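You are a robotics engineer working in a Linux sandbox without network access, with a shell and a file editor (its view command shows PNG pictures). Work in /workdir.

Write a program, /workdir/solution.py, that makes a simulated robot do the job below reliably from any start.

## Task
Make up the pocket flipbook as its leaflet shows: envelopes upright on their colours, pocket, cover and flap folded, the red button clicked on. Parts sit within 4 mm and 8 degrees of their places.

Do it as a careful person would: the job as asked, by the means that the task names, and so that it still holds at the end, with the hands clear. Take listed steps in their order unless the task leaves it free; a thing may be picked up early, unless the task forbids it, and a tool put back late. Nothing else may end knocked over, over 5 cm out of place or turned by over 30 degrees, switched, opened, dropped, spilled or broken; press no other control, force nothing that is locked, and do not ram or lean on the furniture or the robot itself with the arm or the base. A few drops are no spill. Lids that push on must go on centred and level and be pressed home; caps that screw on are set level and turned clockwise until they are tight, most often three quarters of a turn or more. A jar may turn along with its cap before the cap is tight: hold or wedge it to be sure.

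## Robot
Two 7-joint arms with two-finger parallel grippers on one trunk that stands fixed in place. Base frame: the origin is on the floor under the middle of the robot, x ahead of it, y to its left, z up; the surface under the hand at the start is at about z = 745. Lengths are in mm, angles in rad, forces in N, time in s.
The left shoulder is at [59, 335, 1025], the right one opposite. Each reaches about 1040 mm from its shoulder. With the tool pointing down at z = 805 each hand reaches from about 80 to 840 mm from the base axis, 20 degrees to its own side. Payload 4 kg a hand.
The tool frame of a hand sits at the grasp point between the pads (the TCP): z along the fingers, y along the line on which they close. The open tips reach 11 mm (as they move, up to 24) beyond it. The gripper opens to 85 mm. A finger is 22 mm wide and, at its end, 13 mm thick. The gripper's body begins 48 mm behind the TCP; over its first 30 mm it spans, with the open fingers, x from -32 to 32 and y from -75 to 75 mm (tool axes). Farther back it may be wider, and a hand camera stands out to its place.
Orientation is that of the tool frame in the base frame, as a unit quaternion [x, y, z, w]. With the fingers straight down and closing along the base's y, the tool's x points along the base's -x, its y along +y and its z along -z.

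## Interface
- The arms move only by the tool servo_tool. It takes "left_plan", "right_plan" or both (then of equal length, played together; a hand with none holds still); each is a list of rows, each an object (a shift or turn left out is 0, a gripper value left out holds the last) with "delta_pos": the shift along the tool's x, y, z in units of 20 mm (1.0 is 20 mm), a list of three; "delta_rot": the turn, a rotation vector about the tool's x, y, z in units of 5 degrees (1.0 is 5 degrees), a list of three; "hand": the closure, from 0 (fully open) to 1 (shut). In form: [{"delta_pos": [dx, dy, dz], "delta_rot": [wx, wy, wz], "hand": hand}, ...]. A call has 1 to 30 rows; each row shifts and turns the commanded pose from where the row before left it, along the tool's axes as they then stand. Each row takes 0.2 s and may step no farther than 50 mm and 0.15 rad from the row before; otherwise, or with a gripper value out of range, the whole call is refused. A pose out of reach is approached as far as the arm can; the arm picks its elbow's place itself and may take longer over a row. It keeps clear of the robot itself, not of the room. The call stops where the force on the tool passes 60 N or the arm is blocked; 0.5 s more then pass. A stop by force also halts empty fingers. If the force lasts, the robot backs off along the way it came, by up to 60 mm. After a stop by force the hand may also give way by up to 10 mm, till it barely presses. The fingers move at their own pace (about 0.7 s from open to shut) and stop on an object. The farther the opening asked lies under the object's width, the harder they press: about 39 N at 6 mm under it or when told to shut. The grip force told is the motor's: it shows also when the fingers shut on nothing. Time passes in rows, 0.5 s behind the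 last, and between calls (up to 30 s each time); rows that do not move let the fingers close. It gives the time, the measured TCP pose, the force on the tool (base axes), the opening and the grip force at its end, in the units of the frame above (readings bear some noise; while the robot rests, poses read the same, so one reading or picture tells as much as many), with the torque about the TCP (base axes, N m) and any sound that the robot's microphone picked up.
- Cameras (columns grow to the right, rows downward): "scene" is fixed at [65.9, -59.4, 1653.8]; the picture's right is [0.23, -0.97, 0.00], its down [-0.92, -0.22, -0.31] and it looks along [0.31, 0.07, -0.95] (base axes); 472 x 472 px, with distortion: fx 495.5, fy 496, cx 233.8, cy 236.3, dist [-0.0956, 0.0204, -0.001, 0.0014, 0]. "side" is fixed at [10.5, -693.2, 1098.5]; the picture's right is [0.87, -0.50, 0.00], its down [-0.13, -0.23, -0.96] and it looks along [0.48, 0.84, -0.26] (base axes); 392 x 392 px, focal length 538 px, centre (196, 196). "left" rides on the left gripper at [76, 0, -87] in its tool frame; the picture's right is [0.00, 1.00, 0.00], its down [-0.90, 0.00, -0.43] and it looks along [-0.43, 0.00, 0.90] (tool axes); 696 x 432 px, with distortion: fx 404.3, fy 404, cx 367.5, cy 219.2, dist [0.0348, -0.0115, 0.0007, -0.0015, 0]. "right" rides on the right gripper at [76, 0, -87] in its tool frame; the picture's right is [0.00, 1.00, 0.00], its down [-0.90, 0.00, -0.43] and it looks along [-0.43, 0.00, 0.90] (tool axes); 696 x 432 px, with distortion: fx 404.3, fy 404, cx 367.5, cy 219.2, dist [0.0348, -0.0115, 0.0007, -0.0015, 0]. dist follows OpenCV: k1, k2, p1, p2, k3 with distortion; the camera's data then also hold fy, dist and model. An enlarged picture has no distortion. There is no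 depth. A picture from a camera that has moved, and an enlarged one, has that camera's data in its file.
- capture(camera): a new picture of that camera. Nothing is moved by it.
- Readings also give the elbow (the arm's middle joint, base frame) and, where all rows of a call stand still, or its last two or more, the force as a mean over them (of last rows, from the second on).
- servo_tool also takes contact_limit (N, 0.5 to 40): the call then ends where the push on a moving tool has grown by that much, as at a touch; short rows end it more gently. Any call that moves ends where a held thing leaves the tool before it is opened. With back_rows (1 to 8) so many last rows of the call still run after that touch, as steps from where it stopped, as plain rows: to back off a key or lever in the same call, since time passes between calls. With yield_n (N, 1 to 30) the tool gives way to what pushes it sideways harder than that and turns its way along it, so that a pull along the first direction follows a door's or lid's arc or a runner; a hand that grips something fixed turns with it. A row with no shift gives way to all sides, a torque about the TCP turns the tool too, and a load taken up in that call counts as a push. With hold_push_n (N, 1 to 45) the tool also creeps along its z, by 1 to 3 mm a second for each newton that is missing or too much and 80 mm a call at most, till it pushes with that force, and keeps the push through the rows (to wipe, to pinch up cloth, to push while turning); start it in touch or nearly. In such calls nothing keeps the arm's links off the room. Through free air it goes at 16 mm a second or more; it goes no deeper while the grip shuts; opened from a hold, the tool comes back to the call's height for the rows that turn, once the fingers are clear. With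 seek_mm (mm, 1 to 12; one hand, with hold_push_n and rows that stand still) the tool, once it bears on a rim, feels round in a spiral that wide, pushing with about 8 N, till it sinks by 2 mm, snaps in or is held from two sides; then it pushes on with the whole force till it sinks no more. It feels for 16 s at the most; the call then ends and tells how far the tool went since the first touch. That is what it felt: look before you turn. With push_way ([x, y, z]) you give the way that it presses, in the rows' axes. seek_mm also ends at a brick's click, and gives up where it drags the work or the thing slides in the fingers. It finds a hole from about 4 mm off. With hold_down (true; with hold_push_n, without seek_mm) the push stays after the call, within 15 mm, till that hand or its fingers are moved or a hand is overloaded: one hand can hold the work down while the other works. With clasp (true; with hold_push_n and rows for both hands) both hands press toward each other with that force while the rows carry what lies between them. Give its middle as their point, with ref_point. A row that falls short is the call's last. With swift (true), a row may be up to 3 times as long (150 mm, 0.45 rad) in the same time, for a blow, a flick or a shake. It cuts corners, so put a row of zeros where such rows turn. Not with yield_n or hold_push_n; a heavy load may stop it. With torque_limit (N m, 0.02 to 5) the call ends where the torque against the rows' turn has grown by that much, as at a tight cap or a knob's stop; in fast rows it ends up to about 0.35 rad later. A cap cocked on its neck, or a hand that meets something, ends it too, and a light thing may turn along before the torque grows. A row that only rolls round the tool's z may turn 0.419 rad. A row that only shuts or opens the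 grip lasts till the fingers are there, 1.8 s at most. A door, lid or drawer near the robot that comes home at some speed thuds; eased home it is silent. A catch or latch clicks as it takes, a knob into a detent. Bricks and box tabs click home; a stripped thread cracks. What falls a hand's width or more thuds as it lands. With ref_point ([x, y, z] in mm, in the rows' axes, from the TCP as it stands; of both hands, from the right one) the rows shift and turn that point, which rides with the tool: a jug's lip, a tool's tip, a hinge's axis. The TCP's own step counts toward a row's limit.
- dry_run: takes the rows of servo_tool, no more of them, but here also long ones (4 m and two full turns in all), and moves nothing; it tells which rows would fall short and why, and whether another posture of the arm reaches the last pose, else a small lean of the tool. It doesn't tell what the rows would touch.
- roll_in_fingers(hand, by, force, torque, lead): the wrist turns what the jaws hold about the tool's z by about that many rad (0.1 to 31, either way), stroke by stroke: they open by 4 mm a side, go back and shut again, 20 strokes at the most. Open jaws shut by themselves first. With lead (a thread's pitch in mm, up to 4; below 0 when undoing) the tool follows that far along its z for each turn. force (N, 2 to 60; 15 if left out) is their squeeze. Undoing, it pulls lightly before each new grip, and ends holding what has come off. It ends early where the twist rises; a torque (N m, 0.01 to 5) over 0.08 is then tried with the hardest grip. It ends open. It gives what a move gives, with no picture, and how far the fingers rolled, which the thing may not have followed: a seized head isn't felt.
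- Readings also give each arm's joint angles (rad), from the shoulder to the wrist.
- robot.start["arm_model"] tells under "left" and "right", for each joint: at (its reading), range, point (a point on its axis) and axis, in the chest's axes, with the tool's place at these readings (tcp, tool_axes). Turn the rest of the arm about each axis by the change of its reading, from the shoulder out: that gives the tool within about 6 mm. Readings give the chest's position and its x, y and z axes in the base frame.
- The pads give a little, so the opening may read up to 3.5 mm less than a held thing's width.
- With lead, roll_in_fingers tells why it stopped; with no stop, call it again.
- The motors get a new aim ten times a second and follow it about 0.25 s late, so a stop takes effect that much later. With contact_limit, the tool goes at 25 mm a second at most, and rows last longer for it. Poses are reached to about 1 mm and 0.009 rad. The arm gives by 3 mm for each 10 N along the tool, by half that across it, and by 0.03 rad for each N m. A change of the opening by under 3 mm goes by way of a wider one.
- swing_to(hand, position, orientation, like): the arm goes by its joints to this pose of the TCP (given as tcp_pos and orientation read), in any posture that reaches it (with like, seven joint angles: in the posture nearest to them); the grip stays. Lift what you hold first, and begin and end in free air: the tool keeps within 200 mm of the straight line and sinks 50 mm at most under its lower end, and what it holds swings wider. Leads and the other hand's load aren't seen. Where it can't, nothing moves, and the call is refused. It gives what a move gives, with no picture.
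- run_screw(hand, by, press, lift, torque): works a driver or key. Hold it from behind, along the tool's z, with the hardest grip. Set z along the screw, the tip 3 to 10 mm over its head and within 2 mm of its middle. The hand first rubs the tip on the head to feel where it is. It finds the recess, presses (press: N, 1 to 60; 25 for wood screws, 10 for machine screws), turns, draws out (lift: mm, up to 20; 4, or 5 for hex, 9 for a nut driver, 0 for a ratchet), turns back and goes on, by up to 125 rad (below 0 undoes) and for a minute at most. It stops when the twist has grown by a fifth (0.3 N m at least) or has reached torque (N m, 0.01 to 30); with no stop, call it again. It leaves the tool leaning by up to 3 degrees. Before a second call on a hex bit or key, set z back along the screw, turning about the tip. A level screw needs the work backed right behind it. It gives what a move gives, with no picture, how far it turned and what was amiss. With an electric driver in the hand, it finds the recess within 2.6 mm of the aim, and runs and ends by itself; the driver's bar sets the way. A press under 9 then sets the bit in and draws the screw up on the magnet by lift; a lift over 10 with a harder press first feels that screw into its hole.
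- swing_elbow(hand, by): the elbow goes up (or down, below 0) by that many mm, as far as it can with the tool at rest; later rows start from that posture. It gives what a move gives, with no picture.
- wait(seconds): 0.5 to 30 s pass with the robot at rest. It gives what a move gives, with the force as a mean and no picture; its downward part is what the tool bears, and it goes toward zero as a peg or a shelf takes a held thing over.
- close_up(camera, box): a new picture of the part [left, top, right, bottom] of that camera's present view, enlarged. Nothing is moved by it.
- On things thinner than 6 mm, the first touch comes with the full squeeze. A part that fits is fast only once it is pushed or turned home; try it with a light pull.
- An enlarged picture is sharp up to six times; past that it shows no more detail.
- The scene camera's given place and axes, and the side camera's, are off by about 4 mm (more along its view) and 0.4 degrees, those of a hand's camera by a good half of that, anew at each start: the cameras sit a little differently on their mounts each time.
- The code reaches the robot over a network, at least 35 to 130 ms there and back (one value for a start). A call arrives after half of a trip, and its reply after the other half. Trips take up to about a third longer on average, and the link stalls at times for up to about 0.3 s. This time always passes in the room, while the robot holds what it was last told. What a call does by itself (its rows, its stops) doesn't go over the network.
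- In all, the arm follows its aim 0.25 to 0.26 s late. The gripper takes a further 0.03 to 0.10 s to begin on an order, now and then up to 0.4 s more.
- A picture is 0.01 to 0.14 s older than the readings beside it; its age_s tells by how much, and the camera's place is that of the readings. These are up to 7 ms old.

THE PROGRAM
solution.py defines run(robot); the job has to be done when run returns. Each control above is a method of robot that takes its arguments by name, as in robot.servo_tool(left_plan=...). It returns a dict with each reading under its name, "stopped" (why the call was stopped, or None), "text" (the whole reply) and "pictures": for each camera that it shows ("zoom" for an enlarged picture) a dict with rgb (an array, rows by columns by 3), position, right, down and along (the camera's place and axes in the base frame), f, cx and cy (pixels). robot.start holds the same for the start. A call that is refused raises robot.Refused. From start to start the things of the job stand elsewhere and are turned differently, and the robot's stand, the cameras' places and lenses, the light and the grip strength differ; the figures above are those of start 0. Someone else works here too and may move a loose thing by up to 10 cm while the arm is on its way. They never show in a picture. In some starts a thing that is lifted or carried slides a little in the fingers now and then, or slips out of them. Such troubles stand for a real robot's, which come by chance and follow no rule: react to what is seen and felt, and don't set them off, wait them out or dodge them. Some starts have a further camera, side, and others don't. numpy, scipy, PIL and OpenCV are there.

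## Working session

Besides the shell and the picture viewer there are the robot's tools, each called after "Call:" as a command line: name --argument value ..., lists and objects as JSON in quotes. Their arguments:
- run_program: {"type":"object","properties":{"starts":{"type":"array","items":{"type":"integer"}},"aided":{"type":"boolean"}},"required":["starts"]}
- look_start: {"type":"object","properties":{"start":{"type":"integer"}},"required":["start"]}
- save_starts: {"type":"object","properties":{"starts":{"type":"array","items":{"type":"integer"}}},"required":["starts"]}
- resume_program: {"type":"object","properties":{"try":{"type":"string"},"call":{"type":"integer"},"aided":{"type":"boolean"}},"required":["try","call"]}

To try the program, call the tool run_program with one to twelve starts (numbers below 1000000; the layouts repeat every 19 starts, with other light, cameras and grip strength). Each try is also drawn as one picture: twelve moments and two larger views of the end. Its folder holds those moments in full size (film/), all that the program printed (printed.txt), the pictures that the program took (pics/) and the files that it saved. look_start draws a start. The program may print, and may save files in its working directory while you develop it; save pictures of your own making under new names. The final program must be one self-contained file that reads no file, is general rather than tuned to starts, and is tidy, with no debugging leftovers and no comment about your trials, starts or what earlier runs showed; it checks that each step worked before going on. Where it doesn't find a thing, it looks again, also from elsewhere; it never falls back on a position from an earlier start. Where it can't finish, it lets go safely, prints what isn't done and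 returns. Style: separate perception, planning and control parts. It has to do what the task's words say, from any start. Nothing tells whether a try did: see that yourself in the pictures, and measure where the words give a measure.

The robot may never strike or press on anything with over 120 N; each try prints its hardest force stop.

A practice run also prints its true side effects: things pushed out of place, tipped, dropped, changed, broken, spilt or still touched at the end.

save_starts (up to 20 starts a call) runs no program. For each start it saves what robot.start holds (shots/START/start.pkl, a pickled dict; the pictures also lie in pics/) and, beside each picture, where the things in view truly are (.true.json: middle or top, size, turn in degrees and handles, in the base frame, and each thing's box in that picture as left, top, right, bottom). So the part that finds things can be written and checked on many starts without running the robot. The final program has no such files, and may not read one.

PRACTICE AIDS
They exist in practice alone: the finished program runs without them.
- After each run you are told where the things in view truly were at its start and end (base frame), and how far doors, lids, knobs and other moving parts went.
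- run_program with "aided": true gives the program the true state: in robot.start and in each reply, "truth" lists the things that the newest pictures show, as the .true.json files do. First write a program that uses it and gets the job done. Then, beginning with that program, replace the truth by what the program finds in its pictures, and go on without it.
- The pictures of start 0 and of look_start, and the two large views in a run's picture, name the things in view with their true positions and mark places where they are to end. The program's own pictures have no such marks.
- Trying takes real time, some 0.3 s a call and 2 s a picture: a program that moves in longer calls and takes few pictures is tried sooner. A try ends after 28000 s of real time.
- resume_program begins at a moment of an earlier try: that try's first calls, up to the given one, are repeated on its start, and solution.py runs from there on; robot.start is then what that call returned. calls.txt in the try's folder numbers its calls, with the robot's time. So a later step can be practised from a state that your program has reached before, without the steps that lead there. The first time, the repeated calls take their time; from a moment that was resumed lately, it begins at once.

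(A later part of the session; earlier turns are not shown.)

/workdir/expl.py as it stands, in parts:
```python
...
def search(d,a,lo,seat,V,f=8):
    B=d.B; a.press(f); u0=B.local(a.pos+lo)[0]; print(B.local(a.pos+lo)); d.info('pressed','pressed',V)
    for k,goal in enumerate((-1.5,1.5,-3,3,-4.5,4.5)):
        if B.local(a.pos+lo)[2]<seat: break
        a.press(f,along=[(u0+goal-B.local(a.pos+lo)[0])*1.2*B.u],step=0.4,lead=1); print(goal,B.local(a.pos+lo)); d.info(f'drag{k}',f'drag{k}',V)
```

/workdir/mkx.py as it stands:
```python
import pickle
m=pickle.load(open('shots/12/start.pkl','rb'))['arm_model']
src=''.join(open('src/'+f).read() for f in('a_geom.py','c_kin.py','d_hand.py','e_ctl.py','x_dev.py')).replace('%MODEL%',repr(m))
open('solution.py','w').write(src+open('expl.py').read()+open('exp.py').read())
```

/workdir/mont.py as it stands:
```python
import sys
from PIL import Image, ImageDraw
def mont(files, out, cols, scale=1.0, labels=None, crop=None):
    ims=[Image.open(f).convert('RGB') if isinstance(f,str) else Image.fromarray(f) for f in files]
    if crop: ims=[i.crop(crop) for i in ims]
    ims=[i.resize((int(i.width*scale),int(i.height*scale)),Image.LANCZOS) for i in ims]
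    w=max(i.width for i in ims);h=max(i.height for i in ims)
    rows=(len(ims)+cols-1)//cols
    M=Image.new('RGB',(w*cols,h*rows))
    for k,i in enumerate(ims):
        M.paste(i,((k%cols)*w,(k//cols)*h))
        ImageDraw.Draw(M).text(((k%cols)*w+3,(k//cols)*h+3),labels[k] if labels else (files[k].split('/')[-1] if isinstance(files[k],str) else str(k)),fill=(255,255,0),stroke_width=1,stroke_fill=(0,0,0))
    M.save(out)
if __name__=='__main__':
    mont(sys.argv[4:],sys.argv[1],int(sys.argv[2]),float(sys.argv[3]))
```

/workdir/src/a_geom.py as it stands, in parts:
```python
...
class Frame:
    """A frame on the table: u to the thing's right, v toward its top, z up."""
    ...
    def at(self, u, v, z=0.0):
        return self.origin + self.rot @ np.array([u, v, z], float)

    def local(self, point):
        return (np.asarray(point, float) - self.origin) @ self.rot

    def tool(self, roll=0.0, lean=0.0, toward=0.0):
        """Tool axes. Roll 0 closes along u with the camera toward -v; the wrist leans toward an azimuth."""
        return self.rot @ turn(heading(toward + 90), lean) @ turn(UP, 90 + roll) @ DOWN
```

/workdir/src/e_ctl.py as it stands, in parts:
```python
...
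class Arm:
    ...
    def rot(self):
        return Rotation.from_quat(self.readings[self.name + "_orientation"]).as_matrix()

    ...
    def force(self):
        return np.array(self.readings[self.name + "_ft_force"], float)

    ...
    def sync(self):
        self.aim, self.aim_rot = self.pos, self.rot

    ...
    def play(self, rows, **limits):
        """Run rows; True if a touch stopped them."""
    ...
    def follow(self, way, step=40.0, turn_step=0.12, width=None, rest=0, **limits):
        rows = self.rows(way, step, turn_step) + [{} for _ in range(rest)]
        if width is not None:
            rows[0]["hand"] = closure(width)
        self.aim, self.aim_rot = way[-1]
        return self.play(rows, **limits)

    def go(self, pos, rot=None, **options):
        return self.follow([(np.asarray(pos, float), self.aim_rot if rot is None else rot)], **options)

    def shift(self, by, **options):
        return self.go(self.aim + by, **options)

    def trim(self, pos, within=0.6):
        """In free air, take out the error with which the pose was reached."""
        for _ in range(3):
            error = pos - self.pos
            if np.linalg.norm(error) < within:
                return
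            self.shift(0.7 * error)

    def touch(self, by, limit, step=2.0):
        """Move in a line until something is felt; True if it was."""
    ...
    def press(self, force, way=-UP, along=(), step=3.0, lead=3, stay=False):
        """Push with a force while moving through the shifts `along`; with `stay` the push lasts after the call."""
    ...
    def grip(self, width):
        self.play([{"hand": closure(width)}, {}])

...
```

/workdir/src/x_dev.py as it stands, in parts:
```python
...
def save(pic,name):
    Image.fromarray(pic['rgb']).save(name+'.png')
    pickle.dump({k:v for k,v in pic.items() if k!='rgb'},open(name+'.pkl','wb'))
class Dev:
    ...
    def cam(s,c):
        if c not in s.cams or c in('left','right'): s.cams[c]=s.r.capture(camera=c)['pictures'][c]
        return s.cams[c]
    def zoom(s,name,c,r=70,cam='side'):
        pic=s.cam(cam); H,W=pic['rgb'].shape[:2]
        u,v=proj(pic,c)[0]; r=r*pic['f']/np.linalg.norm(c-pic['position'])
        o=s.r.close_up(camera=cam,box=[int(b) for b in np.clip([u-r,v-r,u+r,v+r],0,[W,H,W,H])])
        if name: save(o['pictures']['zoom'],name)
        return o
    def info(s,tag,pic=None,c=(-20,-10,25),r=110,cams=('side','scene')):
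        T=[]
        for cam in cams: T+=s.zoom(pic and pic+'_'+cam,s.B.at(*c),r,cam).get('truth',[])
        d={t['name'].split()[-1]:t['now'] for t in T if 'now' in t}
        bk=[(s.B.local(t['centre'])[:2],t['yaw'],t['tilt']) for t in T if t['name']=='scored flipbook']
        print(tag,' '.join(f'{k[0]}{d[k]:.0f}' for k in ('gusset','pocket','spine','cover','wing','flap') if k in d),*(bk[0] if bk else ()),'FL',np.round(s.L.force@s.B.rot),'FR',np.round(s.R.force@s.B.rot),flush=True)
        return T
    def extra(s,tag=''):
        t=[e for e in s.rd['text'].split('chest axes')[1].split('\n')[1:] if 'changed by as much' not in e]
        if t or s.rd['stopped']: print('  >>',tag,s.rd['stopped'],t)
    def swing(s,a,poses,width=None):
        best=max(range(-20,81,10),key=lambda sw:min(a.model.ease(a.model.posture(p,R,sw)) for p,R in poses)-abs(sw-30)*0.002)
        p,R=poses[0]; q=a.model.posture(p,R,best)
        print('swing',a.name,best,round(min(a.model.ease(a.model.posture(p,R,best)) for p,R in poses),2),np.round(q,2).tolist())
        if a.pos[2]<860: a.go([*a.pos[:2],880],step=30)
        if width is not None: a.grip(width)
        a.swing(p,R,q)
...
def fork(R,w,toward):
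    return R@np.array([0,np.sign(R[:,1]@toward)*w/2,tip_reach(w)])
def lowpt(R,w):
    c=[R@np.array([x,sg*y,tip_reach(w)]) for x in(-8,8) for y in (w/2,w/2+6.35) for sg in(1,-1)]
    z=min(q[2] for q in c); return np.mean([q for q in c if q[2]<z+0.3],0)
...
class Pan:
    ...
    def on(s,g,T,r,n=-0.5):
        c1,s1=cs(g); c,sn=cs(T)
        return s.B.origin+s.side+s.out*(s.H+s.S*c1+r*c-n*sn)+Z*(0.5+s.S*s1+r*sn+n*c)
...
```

View /workdir/view/a.png

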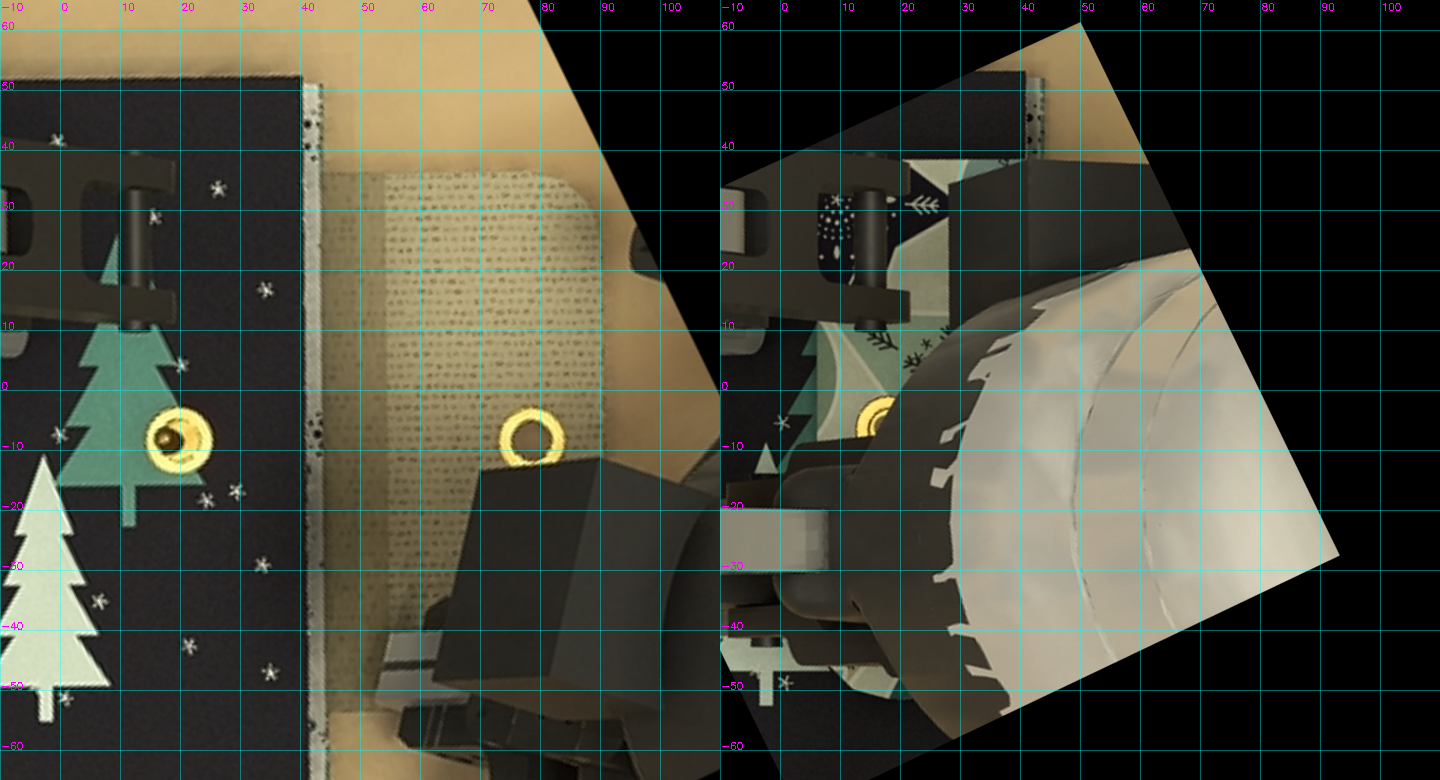

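```bash
cd /workdir; cat >> expl.py <<'E'
TIPC=np.array([[x,y,z] for x in(-9,9) for y,z in((-5,24),(5,24),(-12.5,17.5),(12.5,17.5))])
def behind(P,Q,g,T,r):
    n=P.on(g,T,r,-1)-P.on(g,T,r,0); off=lowpt(Q,0)
    h=((TIPC@Q.T-off)@-n).max()
    return P.on(g,T,r,-0.5-h)-off,Q
def flap2(d,B):
    L,R=d.L,d.R; V=(25,-5,15)
    P=Pan(B,0,43,10.8,36,(0,-22,0))
    w=36; Q=B.tool(0,25,0); off=fork(Q,w,P.out)
    R.follow([(B.at(98,-22,30)-off,Q),(B.at(96,-22,10)-off,Q)],step=15,width=w); R.trim(B.at(96,-22,8)-off)
    R.go(B.at(90,-22,6)-off,step=4); print(B.local(R.pos+off))
    print(R.follow([(P.on(*s)-off,Q) for s in [(0,14,24),(4,32,18),(10,48,13),(25,68,12),(45,88,12),(65,108,13),(85,125,14),(98,140,14.5)]],step=2.5,contact_limit=6),B.local(R.pos+off)); d.info('stood',None,V,50)
    R.shift(-45*Q[:,2],step=8); d.info('let go',None,V,50)
    P=Pan(B,0,43,10.8,36,(0,-37,0)); Q=B.tool(15,40,-75); lo=lowpt(Q,0)
    R.shift(30*B.u-15*B.v,width=0); R.go(B.at(85,-37,55)-lo,Q); R.go(B.at(80,-37,22)-lo,step=10); R.trim(B.at(80,-37,22)-lo)
    for seg in ([(50,80,14),(62,100,15)],[(75,120,16),(86,140,18)],[(93,152,20),(95,160,21)],[(94,170,21),(92,185,21)]):
        print(R.follow([behind(P,Q,*s) for s in seg],step=3,contact_limit=3),B.local(R.pos+lo)); d.info(f'sweep {seg[-1]}',f'sweep{seg[-1][1]}',V,50)
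    R.aim_rot=Q; search(d,R,lo,14,V,6); R.press(8,stay=True); print(B.local(R.pos+lo))
    L.shift(30*Z,step=4); L.shift(50*Z-40*B.u+20*B.v); d.info('Lup','Lup',V,50)
E
cat > exp.py <<'E'
def run(robot):
    B=Frame(482.9,-31.8,-108.6); d=Dev(robot,B); L,R=d.L,d.R; V=(25,-5,15)
    flap2(d,B)
    b=np.array([338,53,745.]); Q=B.tool(-90,15,180)
    d.swing(L,[(b+100*Z-24*Q[:,2],Q),(b+5*Z-24*Q[:,2],Q)],40)
    L.go(b+30*Z-23*Q[:,2],step=20); L.trim(b+30*Z-23*Q[:,2]); d.zoom('btn',b+6*Z,30,'left'); d.zoom('btns',b+6*Z,30,'side'); save(d.cam('left'),'btnfull')
E
python3 mkx.py
```

```text
(no output)
```

Call:
resume_program --try "038_start12" --call 179 --aided true

```text
start 12: the program ran to its end; ended at 279 s after 48 calls; force stops 0; side effects: folio flap is still touched; picture: runs/043_start12/film.png
truly, at the start (base frame, mm): scored flipbook middle [481.0, -29.0, 755.0], turned -109.0 degrees; hook-backed envelope middle [483.0, 156.0, 759.0], turned -87.0 degrees; hook-backed envelope middle [431.0, -257.0, 759.0], turned -75.0 degrees; hook-backed envelope middle [514.0, -235.0, 759.0], turned -75.0 degrees; hook-backed envelope middle [397.0, 151.0, 759.0], turned -87.0 degrees; closure button middle [338.0, 53.0, 751.0], turned -123.0 degrees; snowy roof middle [472.0, 248.0, 775.0], turned -90.0 degrees; window wall middle [569.0, 280.0, 780.0], turned -90.0 degrees; tall fir half middle [631.0, 260.0, 797.0], turned -90.0 degrees; envelope rest middle [440.0, 153.0, 751.0], turned 3.0 degrees; gable wall middle [631.0, 344.0, 806.0], turned -90.0 degrees; scored flipbook cover middle [511.0, 60.0, 751.0], turned to 6.9 degrees (shut 90.0, open 0.0); short fir half middle [569.0, 364.0, 785.0], turned -90.0 degrees; battery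 tea light middle [370.0, 255.0, 763.0], turned -90.0 degrees; scored flipbook spine middle [496.0, 16.0, 746.0], turned to -0.0 degrees (shut 90.0, open 0.0); scored flipbook gusset middle [422.0, -9.0, 746.0], turned to -0.0 degrees (shut 90.0, open 0.0)
truly, at the end (base frame, mm): scored flipbook middle [486.0, -32.0, 755.0], turned -109.0 degrees; hook-backed envelope middle [459.0, -21.0, 748.0], turned -109.0 degrees; closure button middle [338.0, 53.0, 751.0], turned -123.0 degrees; scored flipbook pocket middle [437.0, -28.0, 749.0], turned to 131.6 degrees (shut 90.0, open 0.0); scored flipbook gusset middle [428.0, -13.0, 747.0], turned to 46.0 degrees (shut 90.0, open 0.0); scored flipbook closure flap middle [478.0, -55.0, 756.0], turned to 85.2 degrees (shut 90.0, open 0.0); scored flipbook wing middle [472.0, -73.0, 751.0], turned to 95.8 degrees (shut 90.0, open 0.0); scored flipbook cover middle [486.0, -32.0, 754.0], turned to 81.2 degrees (shut 90.0, open 0.0); scored flipbook spine middle [500.0, 8.0, 750.0], turned to 99.0 degrees (shut 90.0, open 0.0); envelope rest middle [440.0, 153.0, 751.0], turned 3.0 degrees; battery tea light middle [370.0, 255.0, 763.0], turned -90.0 degrees; envelope rest middle [472.0, -246.0, 751.0], turned 15.0 degrees; snowy roof middle [472.0, 248.0, 775.0], turned -90.0 degrees; pocket flipbook leaflet middle [722.0, -27.0, 878.0], turned -99.0 degrees; window wall middle [569.0, 280.0, 780.0], turned -90.0 degrees; tall fir half middle [631.0, 260.0, 797.0], turned -90.0 degrees
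truly, parts that move: scored flipbook cover turns from 90 (shut) to 0 (open) degrees: 6.9 at the start, 6.9 to 81.2 on the way, 81.2 at the end; scored flipbook spine turns from 90 (shut) to 0 (open) degrees: -0 at the start, -0 to 99.8 on the way, 99 at the end; scored flipbook gusset turns from 90 (shut) to 0 (open) degrees: -0 at the start, -0 to 46 on the way, 46 at the end; scored flipbook closure flap turns from 90 (shut) to 0 (open) degrees: 25.3 at the start, 25.3 to 86 on the way, 85.2 at the end; scored flipbook wing turns from 90 (shut) to 0 (open) degrees: 0.5 at the start, 0.5 to 95.8 on the way, 95.8 at the end; scored flipbook pocket turns from 90 (shut) to 0 (open) degrees: 132 at the start, 131.6 to 132 on the way, 131.6 at the end
[ 89.3 -21.4   5.3]
False [ 29.9 -21.4  20.8]
stood g46 p132 s100 c80 w95 f48 [-0.5  2.1] -109.0 0 FL [-1.  0. 13.] FR [ 1. -1.  0.]
let go g46 p132 s100 c80 w47 f27 [-0.5  2.1] -109.0 0 FL [-0.  1. 13.] FR [-0. -0.  1.]
False [ 55.8 -36.4  26.8]
sweep (62, 100, 15) g46 p132 s100 c80 w68 f33 [-0.5  2.1] -109.0 0 FL [ 0.  0. 11.] FR [ 1.  0. -1.]
False [ 31.5 -38.4  25.1]
sweep (86, 140, 18) g46 p132 s100 c80 w95 f52 [-0.5  2.1] -109.0 0 FL [-0.  0. 12.] FR [ 0. -1. -0.]
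False [ 23.1 -36.9  20.2]
sweep (95, 160, 21) g46 p132 s100 c80 w95 f71 [-0.5  2.1] -109.0 0 FL [-0. -1. 12.] FR [1. 1. 0.]
True [ 21.  -36.1  13.8]
sweep (92, 185, 21) g46 p132 s100 c80 w95 f86 [-0.5  2.1] -109.0 0 FL [ 0. -1. 13.] FR [0. 0. 1.]
[ 20.8 -36.   13.4]
pressed g46 p132 s100 c80 w95 f86 [-0.5  2.1] -109.0 0 FL [-0.  0. 12.] FR [ 0. -0.  6.]
[ 20.8 -35.9  13.3]
Lup g46 p132 s100 c80 w95 f86 [-0.8  3. ] -109.0 0 FL [ 0. -0.  0.] FR [0. 0. 7.]
swing left -20 0.45 [1.11, 0.5, 0.73, 2.06, -0.82, 0.85, -1.09]
```

```bash
cd /workdir
R=runs/043_start12; python3 mont.py view/a.png 3 0.9 $R/sweep160_side.png $R/Lup_side.png $R/Lup_scene.png $R/btn.png $R/btns.png $R/btnfull.png; tail -3 $R/calls.txt
```

```text
225 278.6 s close_up
226 279.0 s close_up
227 279.2 s capture
```

View /workdir/view/a.png

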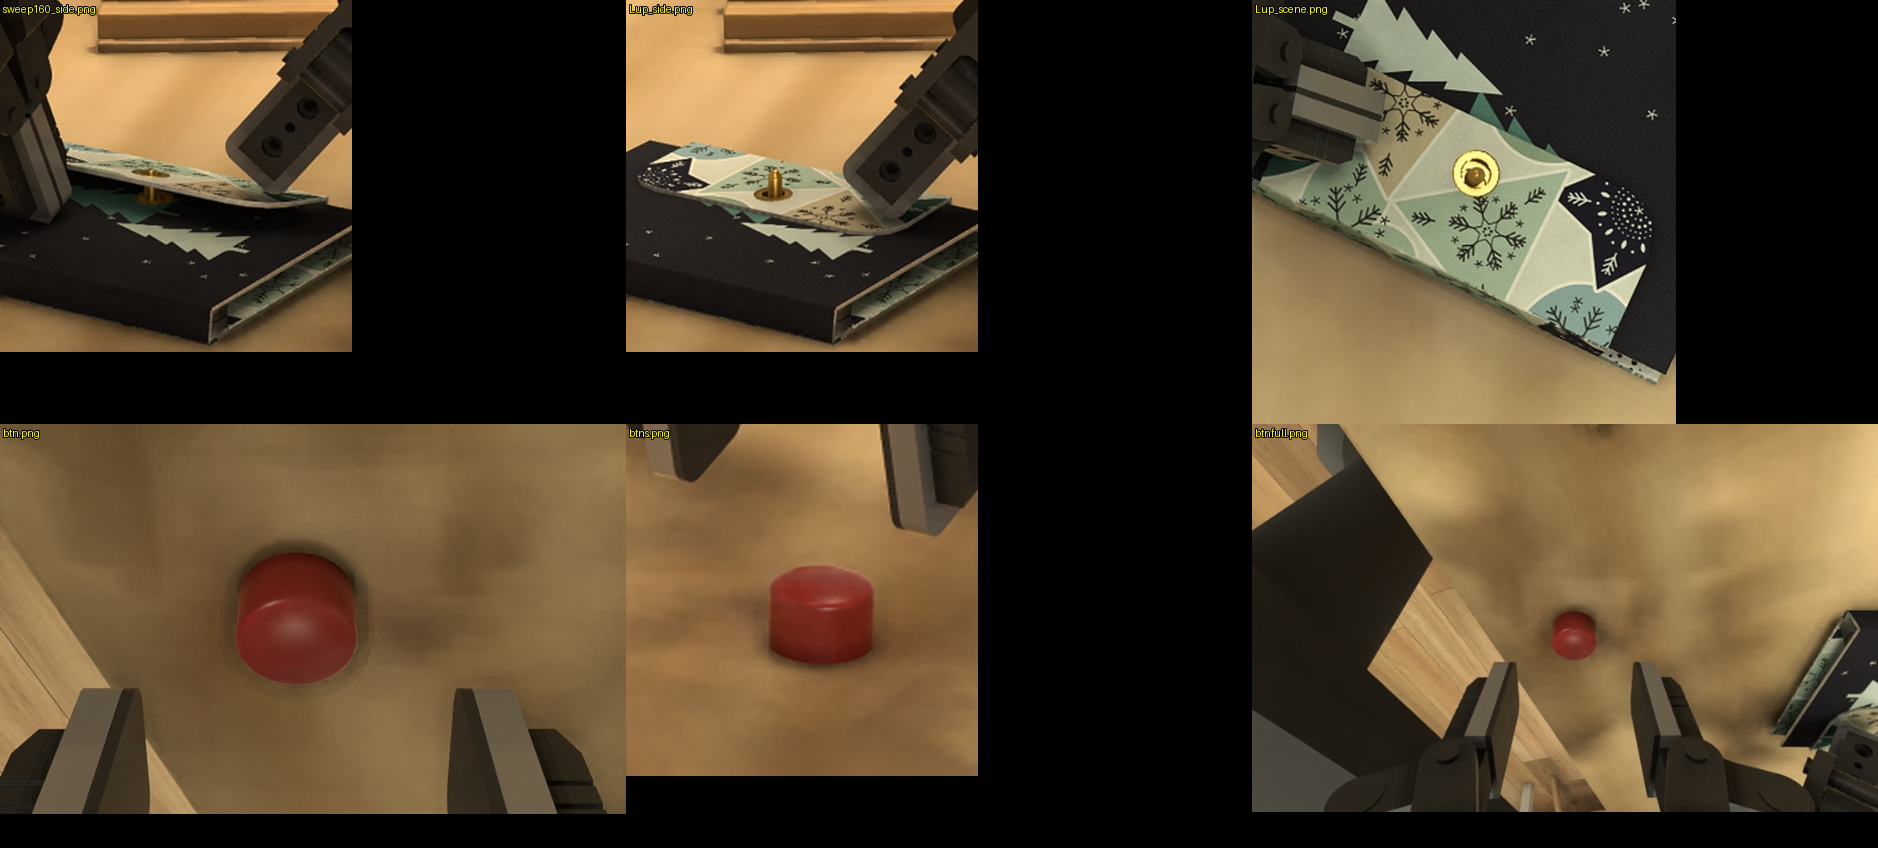

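```bash
cd /workdir; cat > exp.py <<'E'
def run(robot):
    B=Frame(485.8,-32,-108.8); d=Dev(robot,B); L,R=d.L,d.R; V=(20,0,18)
    b=np.array([338,53,745.]); Q=B.tool(-90,15,180); L.aim_rot=Q
    L.go(b+4.8*Z-24*Q[:,2],step=6); L.trim(b+4.8*Z-24*Q[:,2]); L.grip(0); print(L.width,L.squeeze); held=L.rot.T@(b-L.pos); held[1]=0; print(held)
    L.shift(40*Z,step=10); T=d.zoom('held',L.pos+L.rot@held,30,'left'); print([t for t in T['truth'] if 'button' in t['name']],L.pos+L.rot@held)
    Q=B.tool(195,15,105); s=B.at(20,0,0)-Q@held
    d.swing(L,[(s+70*Z+60*B.v-40*B.u,Q),(s+20*Z,Q)])
    L.go(s+38*Z,step=15); L.trim(s+38*Z); d.zoom('above',B.at(20,0,25),35,'left'); save(d.cam('left'),'abovefull')
    L.go(s+23*Z,step=5); L.trim(s+23*Z,0.3); d.zoom('near',B.at(20,0,22),25,'left'); T=d.info('near','near',V,40); print([(B.local(t['centre']),t['tilt']) for t in T if 'button' in t['name']])
    print(L.touch(-14*Z,3,1),B.local(L.pos+L.rot@held)); d.extra(); d.info('touch','touch',V,40)
    for f in (6,12,20,30):
        L.press(f,lead=5); print(f,B.local(L.pos+L.rot@held)); d.extra(); T=d.info('press',f'press{f}',V,40); print([(B.local(t['centre']),t['tilt']) for t in T if 'button' in t['name']][:1])
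E
python3 mkx.py
```

```text
(no output)
```

Call:
resume_program --try "043_start12" --call 227 --aided true

```text
start 12: the program ran to its end; ended at 315 s after 42 calls; force stops 0; side effects: folio flap is still touched; folio button is still touched; picture: runs/044_start12/film.png
truly, at the start (base frame, mm): scored flipbook middle [481.0, -29.0, 755.0], turned -109.0 degrees; hook-backed envelope middle [483.0, 156.0, 759.0], turned -87.0 degrees; hook-backed envelope middle [431.0, -257.0, 759.0], turned -75.0 degrees; hook-backed envelope middle [514.0, -235.0, 759.0], turned -75.0 degrees; hook-backed envelope middle [397.0, 151.0, 759.0], turned -87.0 degrees; closure button middle [338.0, 53.0, 751.0], turned -123.0 degrees; snowy roof middle [472.0, 248.0, 775.0], turned -90.0 degrees; window wall middle [569.0, 280.0, 780.0], turned -90.0 degrees; tall fir half middle [631.0, 260.0, 797.0], turned -90.0 degrees; envelope rest middle [440.0, 153.0, 751.0], turned 3.0 degrees; gable wall middle [631.0, 344.0, 806.0], turned -90.0 degrees; scored flipbook cover middle [511.0, 60.0, 751.0], turned to 6.9 degrees (shut 90.0, open 0.0); short fir half middle [569.0, 364.0, 785.0], turned -90.0 degrees; battery tea light middle [370.0, 255.0, 763.0], turned -90.0 degrees; scored flipbook spine middle [496.0, 16.0, 746.0], turned to -0.0 degrees (shut 90.0, open 0.0); scored flipbook gusset middle [422.0, -9.0, 746.0], turned to -0.0 degrees (shut 90.0, open 0.0)
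truly, at the end (base frame, mm): scored flipbook middle [487.0, -34.0, 754.0], turned -109.0 degrees; hook-backed envelope middle [460.0, -23.0, 747.0], turned -109.0 degrees; closure button middle [481.0, -52.0, 764.0], turned 162.0 degrees; scored flipbook closure flap middle [479.0, -57.0, 756.0], turned to 82.7 degrees (shut 90.0, open 0.0); scored flipbook cover middle [487.0, -34.0, 754.0], turned to 83.8 degrees (shut 90.0, open 0.0); scored flipbook pocket middle [438.0, -29.0, 749.0], turned to 131.7 degrees (shut 90.0, open 0.0); scored flipbook wing middle [473.0, -74.0, 751.0], turned to 98.2 degrees (shut 90.0, open 0.0); scored flipbook gusset middle [429.0, -14.0, 747.0], turned to 46.0 degrees (shut 90.0, open 0.0); scored flipbook spine middle [501.0, 6.0, 750.0], turned to 96.4 degrees (shut 90.0, open 0.0); envelope rest middle [472.0, -246.0, 751.0], turned 15.0 degrees; envelope rest middle [440.0, 153.0, 751.0], turned 3.0 degrees; pocket flipbook leaflet middle [722.0, -27.0, 878.0], turned -99.0 degrees; snowy roof middle [472.0, 248.0, 775.0], turned -90.0 degrees; battery tea light middle [370.0, 255.0, 763.0], turned -90.0 degrees; window wall middle [569.0, 280.0, 780.0], turned -90.0 degrees; tall fir half middle [631.0, 260.0, 797.0], turned -90.0 degrees
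truly, parts that move: scored flipbook cover turns from 90 (shut) to 0 (open) degrees: 6.9 at the start, 6.9 to 83.8 on the way, 83.8 at the end; scored flipbook spine turns from 90 (shut) to 0 (open) degrees: -0 at the start, -0 to 99.8 on the way, 96.4 at the end; scored flipbook gusset turns from 90 (shut) to 0 (open) degrees: -0 at the start, -0 to 46 on the way, 46 at the end; scored flipbook closure flap turns from 90 (shut) to 0 (open) degrees: 25.3 at the start, 25.3 to 86 on the way, 82.7 at the end; scored flipbook wing turns from 90 (shut) to 0 (open) degrees: 0.5 at the start, 0.5 to 98.2 on the way, 98.2 at the end; scored flipbook pocket turns from 90 (shut) to 0 (open) degrees: 132 at the start, 131.7 to 132 on the way, 131.7 at the end
17.4 21.9
[ 2.4  0.  28.6]
[{'name': 'closure button', 'centre': [338.0, 55.0, 790.0], 'size': [18.0, 18.0, 12.0], 'yaw': -123.0, 'tilt': 0, 'foot_top_z': [784.0, 796.0]}] [338.5  54.9 784. ]
swing left 30 0.45 [0.41, 1.15, -0.57, 0.7, 0.36, 1.59, -0.69]
near g46 p132 s99 c82 w96 f85 [-0.1  0.2] -109.0 0 FL [-1. -0. -0.] FR [0. 0. 7.]
[(array([20.2, -0.3, 29. ]), 0), (array([20.2, -0.3, 29. ]), 0)]
True [19.7  0.  13.9]
  >>  stopped in row 11 (left hand): the force on the tool changed by as much as was asked; the commanded pose now lies on the row's line, as far along as the tool got []
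touch g46 p132 s99 c82 w96 f85 [-0.1  0.2] -109.0 0 FL [0. 1. 1.] FR [ 0. -1.  8.]
6 [19.5  0.5 12.7]
  >>  None ['heard: snap']
press g46 p132 s98 c82 w96 f85 [-0.1  0.2] -109.0 0 FL [-2. -1.  5.] FR [1. 1. 8.]
[(array([18.9,  0.3, 19. ]), 0)]
12 [20.   0.8 12.6]
press g46 p132 s98 c82 w97 f84 [0.9 0.5] -109.0 0 FL [-2. -2. 12.] FR [2. 1. 7.]
[(array([19.9,  0.6, 19. ]), 0)]
20 [20.1  1.2 12.2]
press g46 p132 s97 c84 w98 f83 [1.8 0.8] -109.0 0 FL [-3. -4. 20.] FR [2. 2. 8.]
[(array([20.8,  1. , 19. ]), 0)]
30 [20.9  2.2  9.4]
press g46 p132 s96 c84 w98 f83 [1.5 1.8] -109.0 0 FL [-3. -5. 31.] FR [3. 1. 9.]
[(array([20.5,  1.9, 19. ]), 0)]
```

```bash
cd /workdir
R=runs/044_start12; python3 mont.py view/a.png 3 0.8 $R/held.png $R/above.png $R/near.png $R/abovefull.png $R/near_side.png $R/press6_side.png; sed -n '225,250p' $R/calls.txt
```

```text
225 280.0 s close_up
226 280.4 s close_up
227 280.6 s capture
228 282.2 s servo_tool
229 283.0 s servo_tool
230 283.8 s servo_tool
231 284.6 s servo_tool
232 285.9 s servo_tool
233 287.3 s servo_tool
234 287.4 s capture
235 287.5 s close_up
236 289.0 s servo_tool
237 293.8 s swing_to
238 295.5 s servo_tool
239 296.3 s servo_tool
240 297.1 s servo_tool
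241 297.9 s servo_tool
242 298.0 s capture
243 298.1 s close_up
244 298.4 s capture
245 300.1 s servo_tool
246 300.9 s servo_tool
247 301.7 s servo_tool
248 302.5 s servo_tool
249 302.6 s capture
250 302.7 s close_up
```

View /workdir/view/a.png

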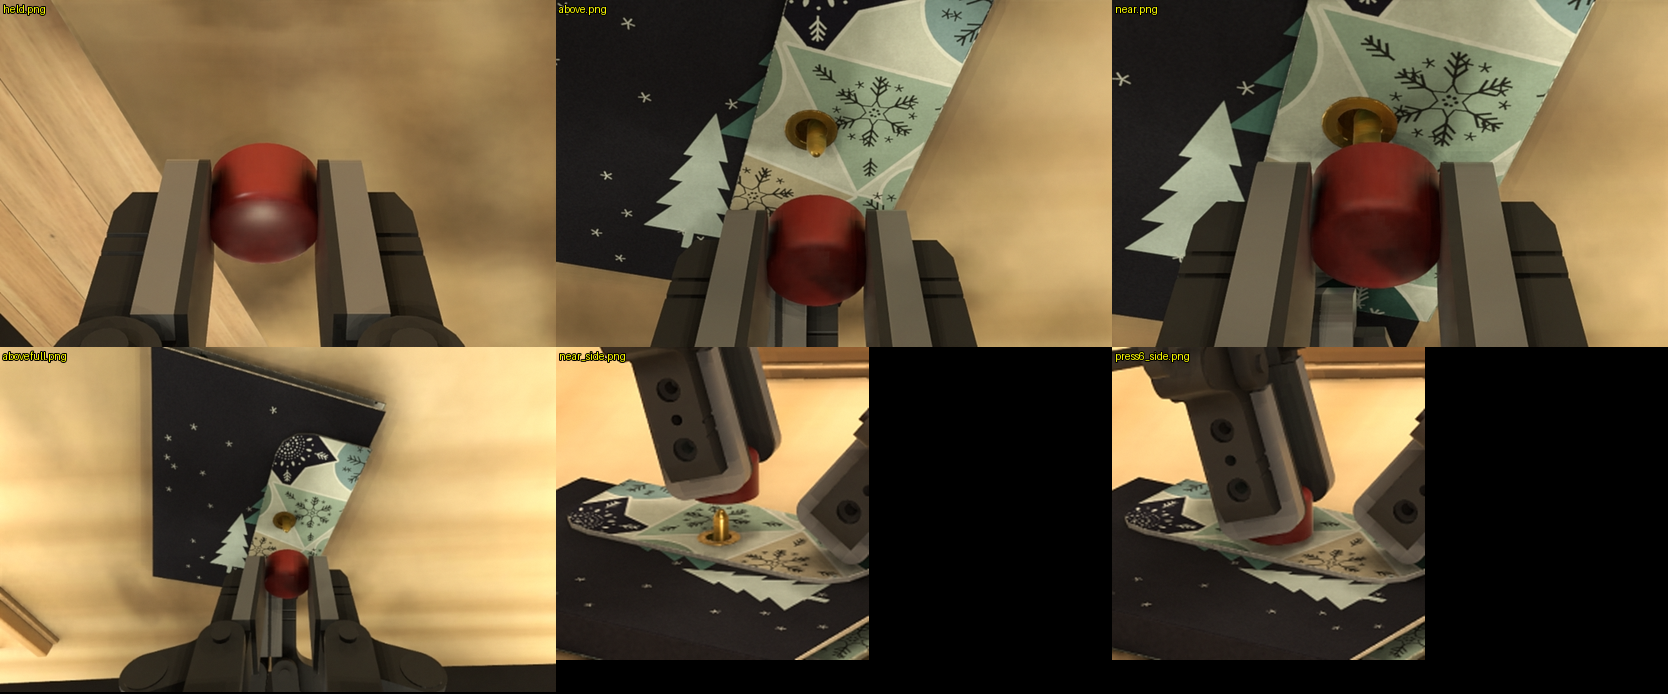

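```bash
cd /workdir; cat > exp.py <<'E'
def run(robot):
    B=Frame(485.8,-32,-108.8); d=Dev(robot,B); L,R=d.L,d.R; V=(20,0,18)
    held=np.array([2.4,0,28.6]); Q=B.tool(195,15,105); L.aim_rot=Q; s=B.at(20,0,23)-Q@held
    for o in (5,4,3.2,2.5,1.8):
        L.go(s+o*B.u); L.trim(s+o*B.u,0.3); T=d.info('near',None,V,40,('side',)); print([(B.local(t['centre']),t['tilt']) for t in T if 'button' in t['name']])
        print(o,L.touch(-14*Z,2.5,1),B.local(L.pos+L.rot@held),L.force@B.rot,'snap' in d.rd['text'])
        if B.local(L.pos+L.rot@held)[2]<16: break
    L.press(8); d.extra(); L.grip(32); L.shift(-30*Q[:,2],step=5); R.shift(20*Z,step=4); R.shift(-60*R.rot[:,2]); L.shift(-50*Q[:,2]);robot.wait(seconds=5); d.info('end','end',V,70)
E
python3 mkx.py
```

```text
(no output)
```

Call:
resume_program --try "044_start12" --call 248 --aided true

```text
start 12: the program ran to its end; ended at 343 s after 39 calls; force stops 0; side effects: none; picture: runs/045_start12/film.png
truly, at the start (base frame, mm): scored flipbook middle [481.0, -29.0, 755.0], turned -109.0 degrees; hook-backed envelope middle [483.0, 156.0, 759.0], turned -87.0 degrees; hook-backed envelope middle [431.0, -257.0, 759.0], turned -75.0 degrees; hook-backed envelope middle [514.0, -235.0, 759.0], turned -75.0 degrees; hook-backed envelope middle [397.0, 151.0, 759.0], turned -87.0 degrees; closure button middle [338.0, 53.0, 751.0], turned -123.0 degrees; snowy roof middle [472.0, 248.0, 775.0], turned -90.0 degrees; window wall middle [569.0, 280.0, 780.0], turned -90.0 degrees; tall fir half middle [631.0, 260.0, 797.0], turned -90.0 degrees; envelope rest middle [440.0, 153.0, 751.0], turned 3.0 degrees; gable wall middle [631.0, 344.0, 806.0], turned -90.0 degrees; scored flipbook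 cover middle [511.0, 60.0, 751.0], turned to 6.9 degrees (shut 90.0, open 0.0); short fir half middle [569.0, 364.0, 785.0], turned -90.0 degrees; battery tea light middle [370.0, 255.0, 763.0], turned -90.0 degrees; scored flipbook spine middle [496.0, 16.0, 746.0], turned to -0.0 degrees (shut 90.0, open 0.0); scored flipbook gusset middle [422.0, -9.0, 746.0], turned to -0.0 degrees (shut 90.0, open 0.0)
truly, at the end (base frame, mm): scored flipbook middle [485.0, -33.0, 755.0], turned -109.0 degrees; hook-backed envelope middle [524.0, -16.0, 791.0], turned 72.0 degrees; hook-backed envelope middle [466.0, 5.0, 790.0], turned 71.0 degrees; hook-backed envelope middle [518.0, -41.0, 748.0], turned -109.0 degrees; hook-backed envelope middle [458.0, -21.0, 748.0], turned -109.0 degrees; closure button middle [454.0, -106.0, 751.0], turned 152.0 degrees; scored flipbook pocket middle [425.0, -24.0, 762.0], turned to 83.5 degrees (shut 90.0, open 0.0); scored flipbook cover middle [495.0, -4.0, 792.0], turned to 51.3 degrees (shut 90.0, open 0.0); scored flipbook closure flap middle [471.0, -75.0, 772.0], turned to 49.8 degrees (shut 90.0, open 0.0); scored flipbook gusset middle [426.0, -13.0, 747.0], turned to 24.5 degrees (shut 90.0, open 0.0); scored flipbook wing middle [470.0, -76.0, 750.0], turned to 56.1 degrees (shut 90.0, open 0.0); scored flipbook spine middle [500.0, 10.0, 750.0], turned to 62.5 degrees (shut 90.0, open 0.0); pocket flipbook leaflet middle [722.0, -27.0, 878.0], turned -99.0 degrees; envelope rest middle [440.0, 153.0, 751.0], turned 3.0 degrees; envelope rest middle [472.0, -246.0, 751.0], turned 15.0 degrees; snowy roof middle [472.0, 248.0, 775.0], turned -90.0 degrees
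truly, parts that move: scored flipbook cover turns from 90 (shut) to 0 (open) degrees: 6.9 at the start, 6.9 to 81.6 on the way, 51.3 at the end; scored flipbook spine turns from 90 (shut) to 0 (open) degrees: -0 at the start, -0 to 98.8 on the way, 62.5 at the end; scored flipbook gusset turns from 90 (shut) to 0 (open) degrees: -0 at the start, -0 to 46 on the way, 24.5 at the end; scored flipbook pocket turns from 90 (shut) to 0 (open) degrees: 131.7 at the start, 83.5 to 135.1 on the way, 83.5 at the end; scored flipbook closure flap turns from 90 (shut) to 0 (open) degrees: 85 at the start, 49.8 to 85 on the way, 49.8 at the end; scored flipbook wing turns from 90 (shut) to 0 (open) degrees: 96 at the start, 56.1 to 96.1 on the way, 56.1 at the end
near g46 p132 s99 c82 w96 f85 [-0.1  0.2] -109.0 0 FL [ 1. -1.  0.] FR [-0. -1.  7.]
[(array([25.6, -0.6, 28. ]), 0)]
5 True [25.2 -0.  19.1] [-0.5 -1.1  1.3] False
near g46 p132 s99 c82 w96 f85 [-0.1  0.2] -109.0 0 FL [-0. -0.  0.] FR [-0. -0.  8.]
[(array([24.3,  0. , 29. ]), 0)]
4 True [22.9 -0.3 18.9] [ 0.5 -0.2  1. ] False
near g46 p132 s99 c82 w96 f85 [-0.1  0.2] -109.0 0 FL [-0. -0. -1.] FR [-1.  1.  7.]
[(array([23.3, -0.3, 29. ]), 0)]
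3.2 True [23.3 -0.1 19.1] [0.1 0.3 0.8] False
near g46 p132 s99 c82 w96 f85 [-0.1  0.2] -109.0 0 FL [ 0. -1.  1.] FR [ 0. -0.  7.]
[(array([22.4, -0.6, 29. ]), 0)]
2.5 True [22.9  1.4 18.7] [-0.2 -0.1  0.2] False
near g46 p132 s99 c82 w96 f85 [-0.1  0.2] -109.0 0 FL [-0.  1.  0.] FR [ 0. -0.  9.]
[(array([21.4, -0.9, 29. ]), 0)]
1.8 True [22.6 -0.1 19.1] [-1.  -0.   0.2] False
end g24 p84 s62 c51 w56 f50 [ 1.2 -0.4] -109.0 0 FL [ 0. -1. -0.] FR [0. 1. 0.]
```

```bash
cd /workdir
cat > exp.py <<'E'
def run(robot):
    B=Frame(485.8,-32,-108.8); d=Dev(robot,B); L,R=d.L,d.R; V=(20,0,18)
    held=np.array([2.4,0,28.6]); Q=B.tool(195,15,105); L.aim_rot=Q; s=B.at(20,0,22)-Q@held
    R.aim_rot=B.tool(15,40,-75); R.press(15,stay=True)
    o=2.5*B.u+2.5*B.v
    L.go(s+o); L.trim(s+o,0.3)
    print(L.touch(-14*Z,2.5,1),B.local(L.pos+L.rot@held),L.force@B.rot,'snap' in d.rd['text'])
    L.play([{},{},{}],hold_push_n=10,push_way=(Q.T@-Z).tolist(),seek_mm=5); d.extra(); print(B.local(L.pos+L.rot@held)); L.sync()
    T=d.info('seek','seek',V,40); print([(B.local(t['centre']),t['tilt']) for t in T if 'button' in t['name']][:1])
    L.grip(32); L.shift(-30*Q[:,2],step=5); R.shift(20*Z,step=4); R.shift(-60*R.rot[:,2]); L.shift(-50*Q[:,2]);robot.wait(seconds=5); d.info('end','end',V,70)
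E
python3 mkx.py
```

```text
(no output)
```

Call:
resume_program --try "044_start12" --call 248 --aided true

```text
start 12: the program ran to its end; ended at 333 s after 19 calls; force stops 0; side effects: none; picture: runs/046_start12/film.png
truly, at the start (base frame, mm): scored flipbook middle [481.0, -29.0, 755.0], turned -109.0 degrees; hook-backed envelope middle [483.0, 156.0, 759.0], turned -87.0 degrees; hook-backed envelope middle [431.0, -257.0, 759.0], turned -75.0 degrees; hook-backed envelope middle [514.0, -235.0, 759.0], turned -75.0 degrees; hook-backed envelope middle [397.0, 151.0, 759.0], turned -87.0 degrees; closure button middle [338.0, 53.0, 751.0], turned -123.0 degrees; snowy roof middle [472.0, 248.0, 775.0], turned -90.0 degrees; window wall middle [569.0, 280.0, 780.0], turned -90.0 degrees; tall fir half middle [631.0, 260.0, 797.0], turned -90.0 degrees; envelope rest middle [440.0, 153.0, 751.0], turned 3.0 degrees; gable wall middle [631.0, 344.0, 806.0], turned -90.0 degrees; scored flipbook cover middle [511.0, 60.0, 751.0], turned to 6.9 degrees (shut 90.0, open 0.0); short fir half middle [569.0, 364.0, 785.0], turned -90.0 degrees; battery tea light middle [370.0, 255.0, 763.0], turned -90.0 degrees; scored flipbook spine middle [496.0, 16.0, 746.0], turned to -0.0 degrees (shut 90.0, open 0.0); scored flipbook gusset middle [422.0, -9.0, 746.0], turned to -0.0 degrees (shut 90.0, open 0.0)
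truly, at the end (base frame, mm): scored flipbook middle [486.0, -34.0, 755.0], turned -109.0 degrees; hook-backed envelope middle [524.0, -18.0, 790.0], turned 72.0 degrees; hook-backed envelope middle [465.0, 2.0, 790.0], turned 72.0 degrees; hook-backed envelope middle [518.0, -42.0, 748.0], turned -109.0 degrees; hook-backed envelope middle [459.0, -22.0, 748.0], turned -109.0 degrees; closure button middle [449.0, -121.0, 751.0], turned 160.0 degrees; scored flipbook pocket middle [426.0, -26.0, 762.0], turned to 83.5 degrees (shut 90.0, open 0.0); scored flipbook cover middle [495.0, -6.0, 791.0], turned to 52.9 degrees (shut 90.0, open 0.0); scored flipbook closure flap middle [472.0, -76.0, 772.0], turned to 49.9 degrees (shut 90.0, open 0.0); scored flipbook gusset middle [427.0, -14.0, 747.0], turned to 24.6 degrees (shut 90.0, open 0.0); scored flipbook wing middle [471.0, -78.0, 750.0], turned to 56.5 degrees (shut 90.0, open 0.0); scored flipbook spine middle [500.0, 9.0, 750.0], turned to 63.0 degrees (shut 90.0, open 0.0); envelope rest middle [440.0, 153.0, 751.0], turned 3.0 degrees; pocket flipbook leaflet middle [722.0, -27.0, 878.0], turned -99.0 degrees; envelope rest middle [472.0, -246.0, 751.0], turned 15.0 degrees; snowy roof middle [472.0, 248.0, 775.0], turned -90.0 degrees
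truly, parts that move: scored flipbook cover turns from 90 (shut) to 0 (open) degrees: 6.9 at the start, 6.9 to 83.6 on the way, 52.9 at the end; scored flipbook spine turns from 90 (shut) to 0 (open) degrees: -0 at the start, -0 to 99.6 on the way, 63 at the end; scored flipbook gusset turns from 90 (shut) to 0 (open) degrees: -0 at the start, -0 to 46.2 on the way, 24.6 at the end; scored flipbook pocket turns from 90 (shut) to 0 (open) degrees: 131.7 at the start, 83.5 to 133.6 on the way, 83.5 at the end; scored flipbook closure flap turns from 90 (shut) to 0 (open) degrees: 84.9 at the start, 49.9 to 84.9 on the way, 49.9 at the end; scored flipbook wing turns from 90 (shut) to 0 (open) degrees: 96.1 at the start, 56.5 to 98 on the way, 56.5 at the end
True [23.   2.3 19. ] [0.3 0.1 0.3] False
  >>  stopped in row 3 (left hand): it sank and bears again, or is held from two sides; the commanded pose is now the measured one ['stopped in row 3 (left hand): it sank and bears again, or is held from two sides; the commanded pose is now the measured one']
[26.7 -5.6 12. ]
seek g46 p132 s97 c84 w98 f83 [-0.4  1.1] -109.0 0 FL [0. 0. 1.] FR [ 0.  0. 15.]
[(array([27.2, -5.3, 18. ]), 1)]
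end g25 p84 s63 c53 w56 f50 [1.8 0.8] -109.0 0 FL [ 0.  0. -1.] FR [ 0.  0. -0.]
```

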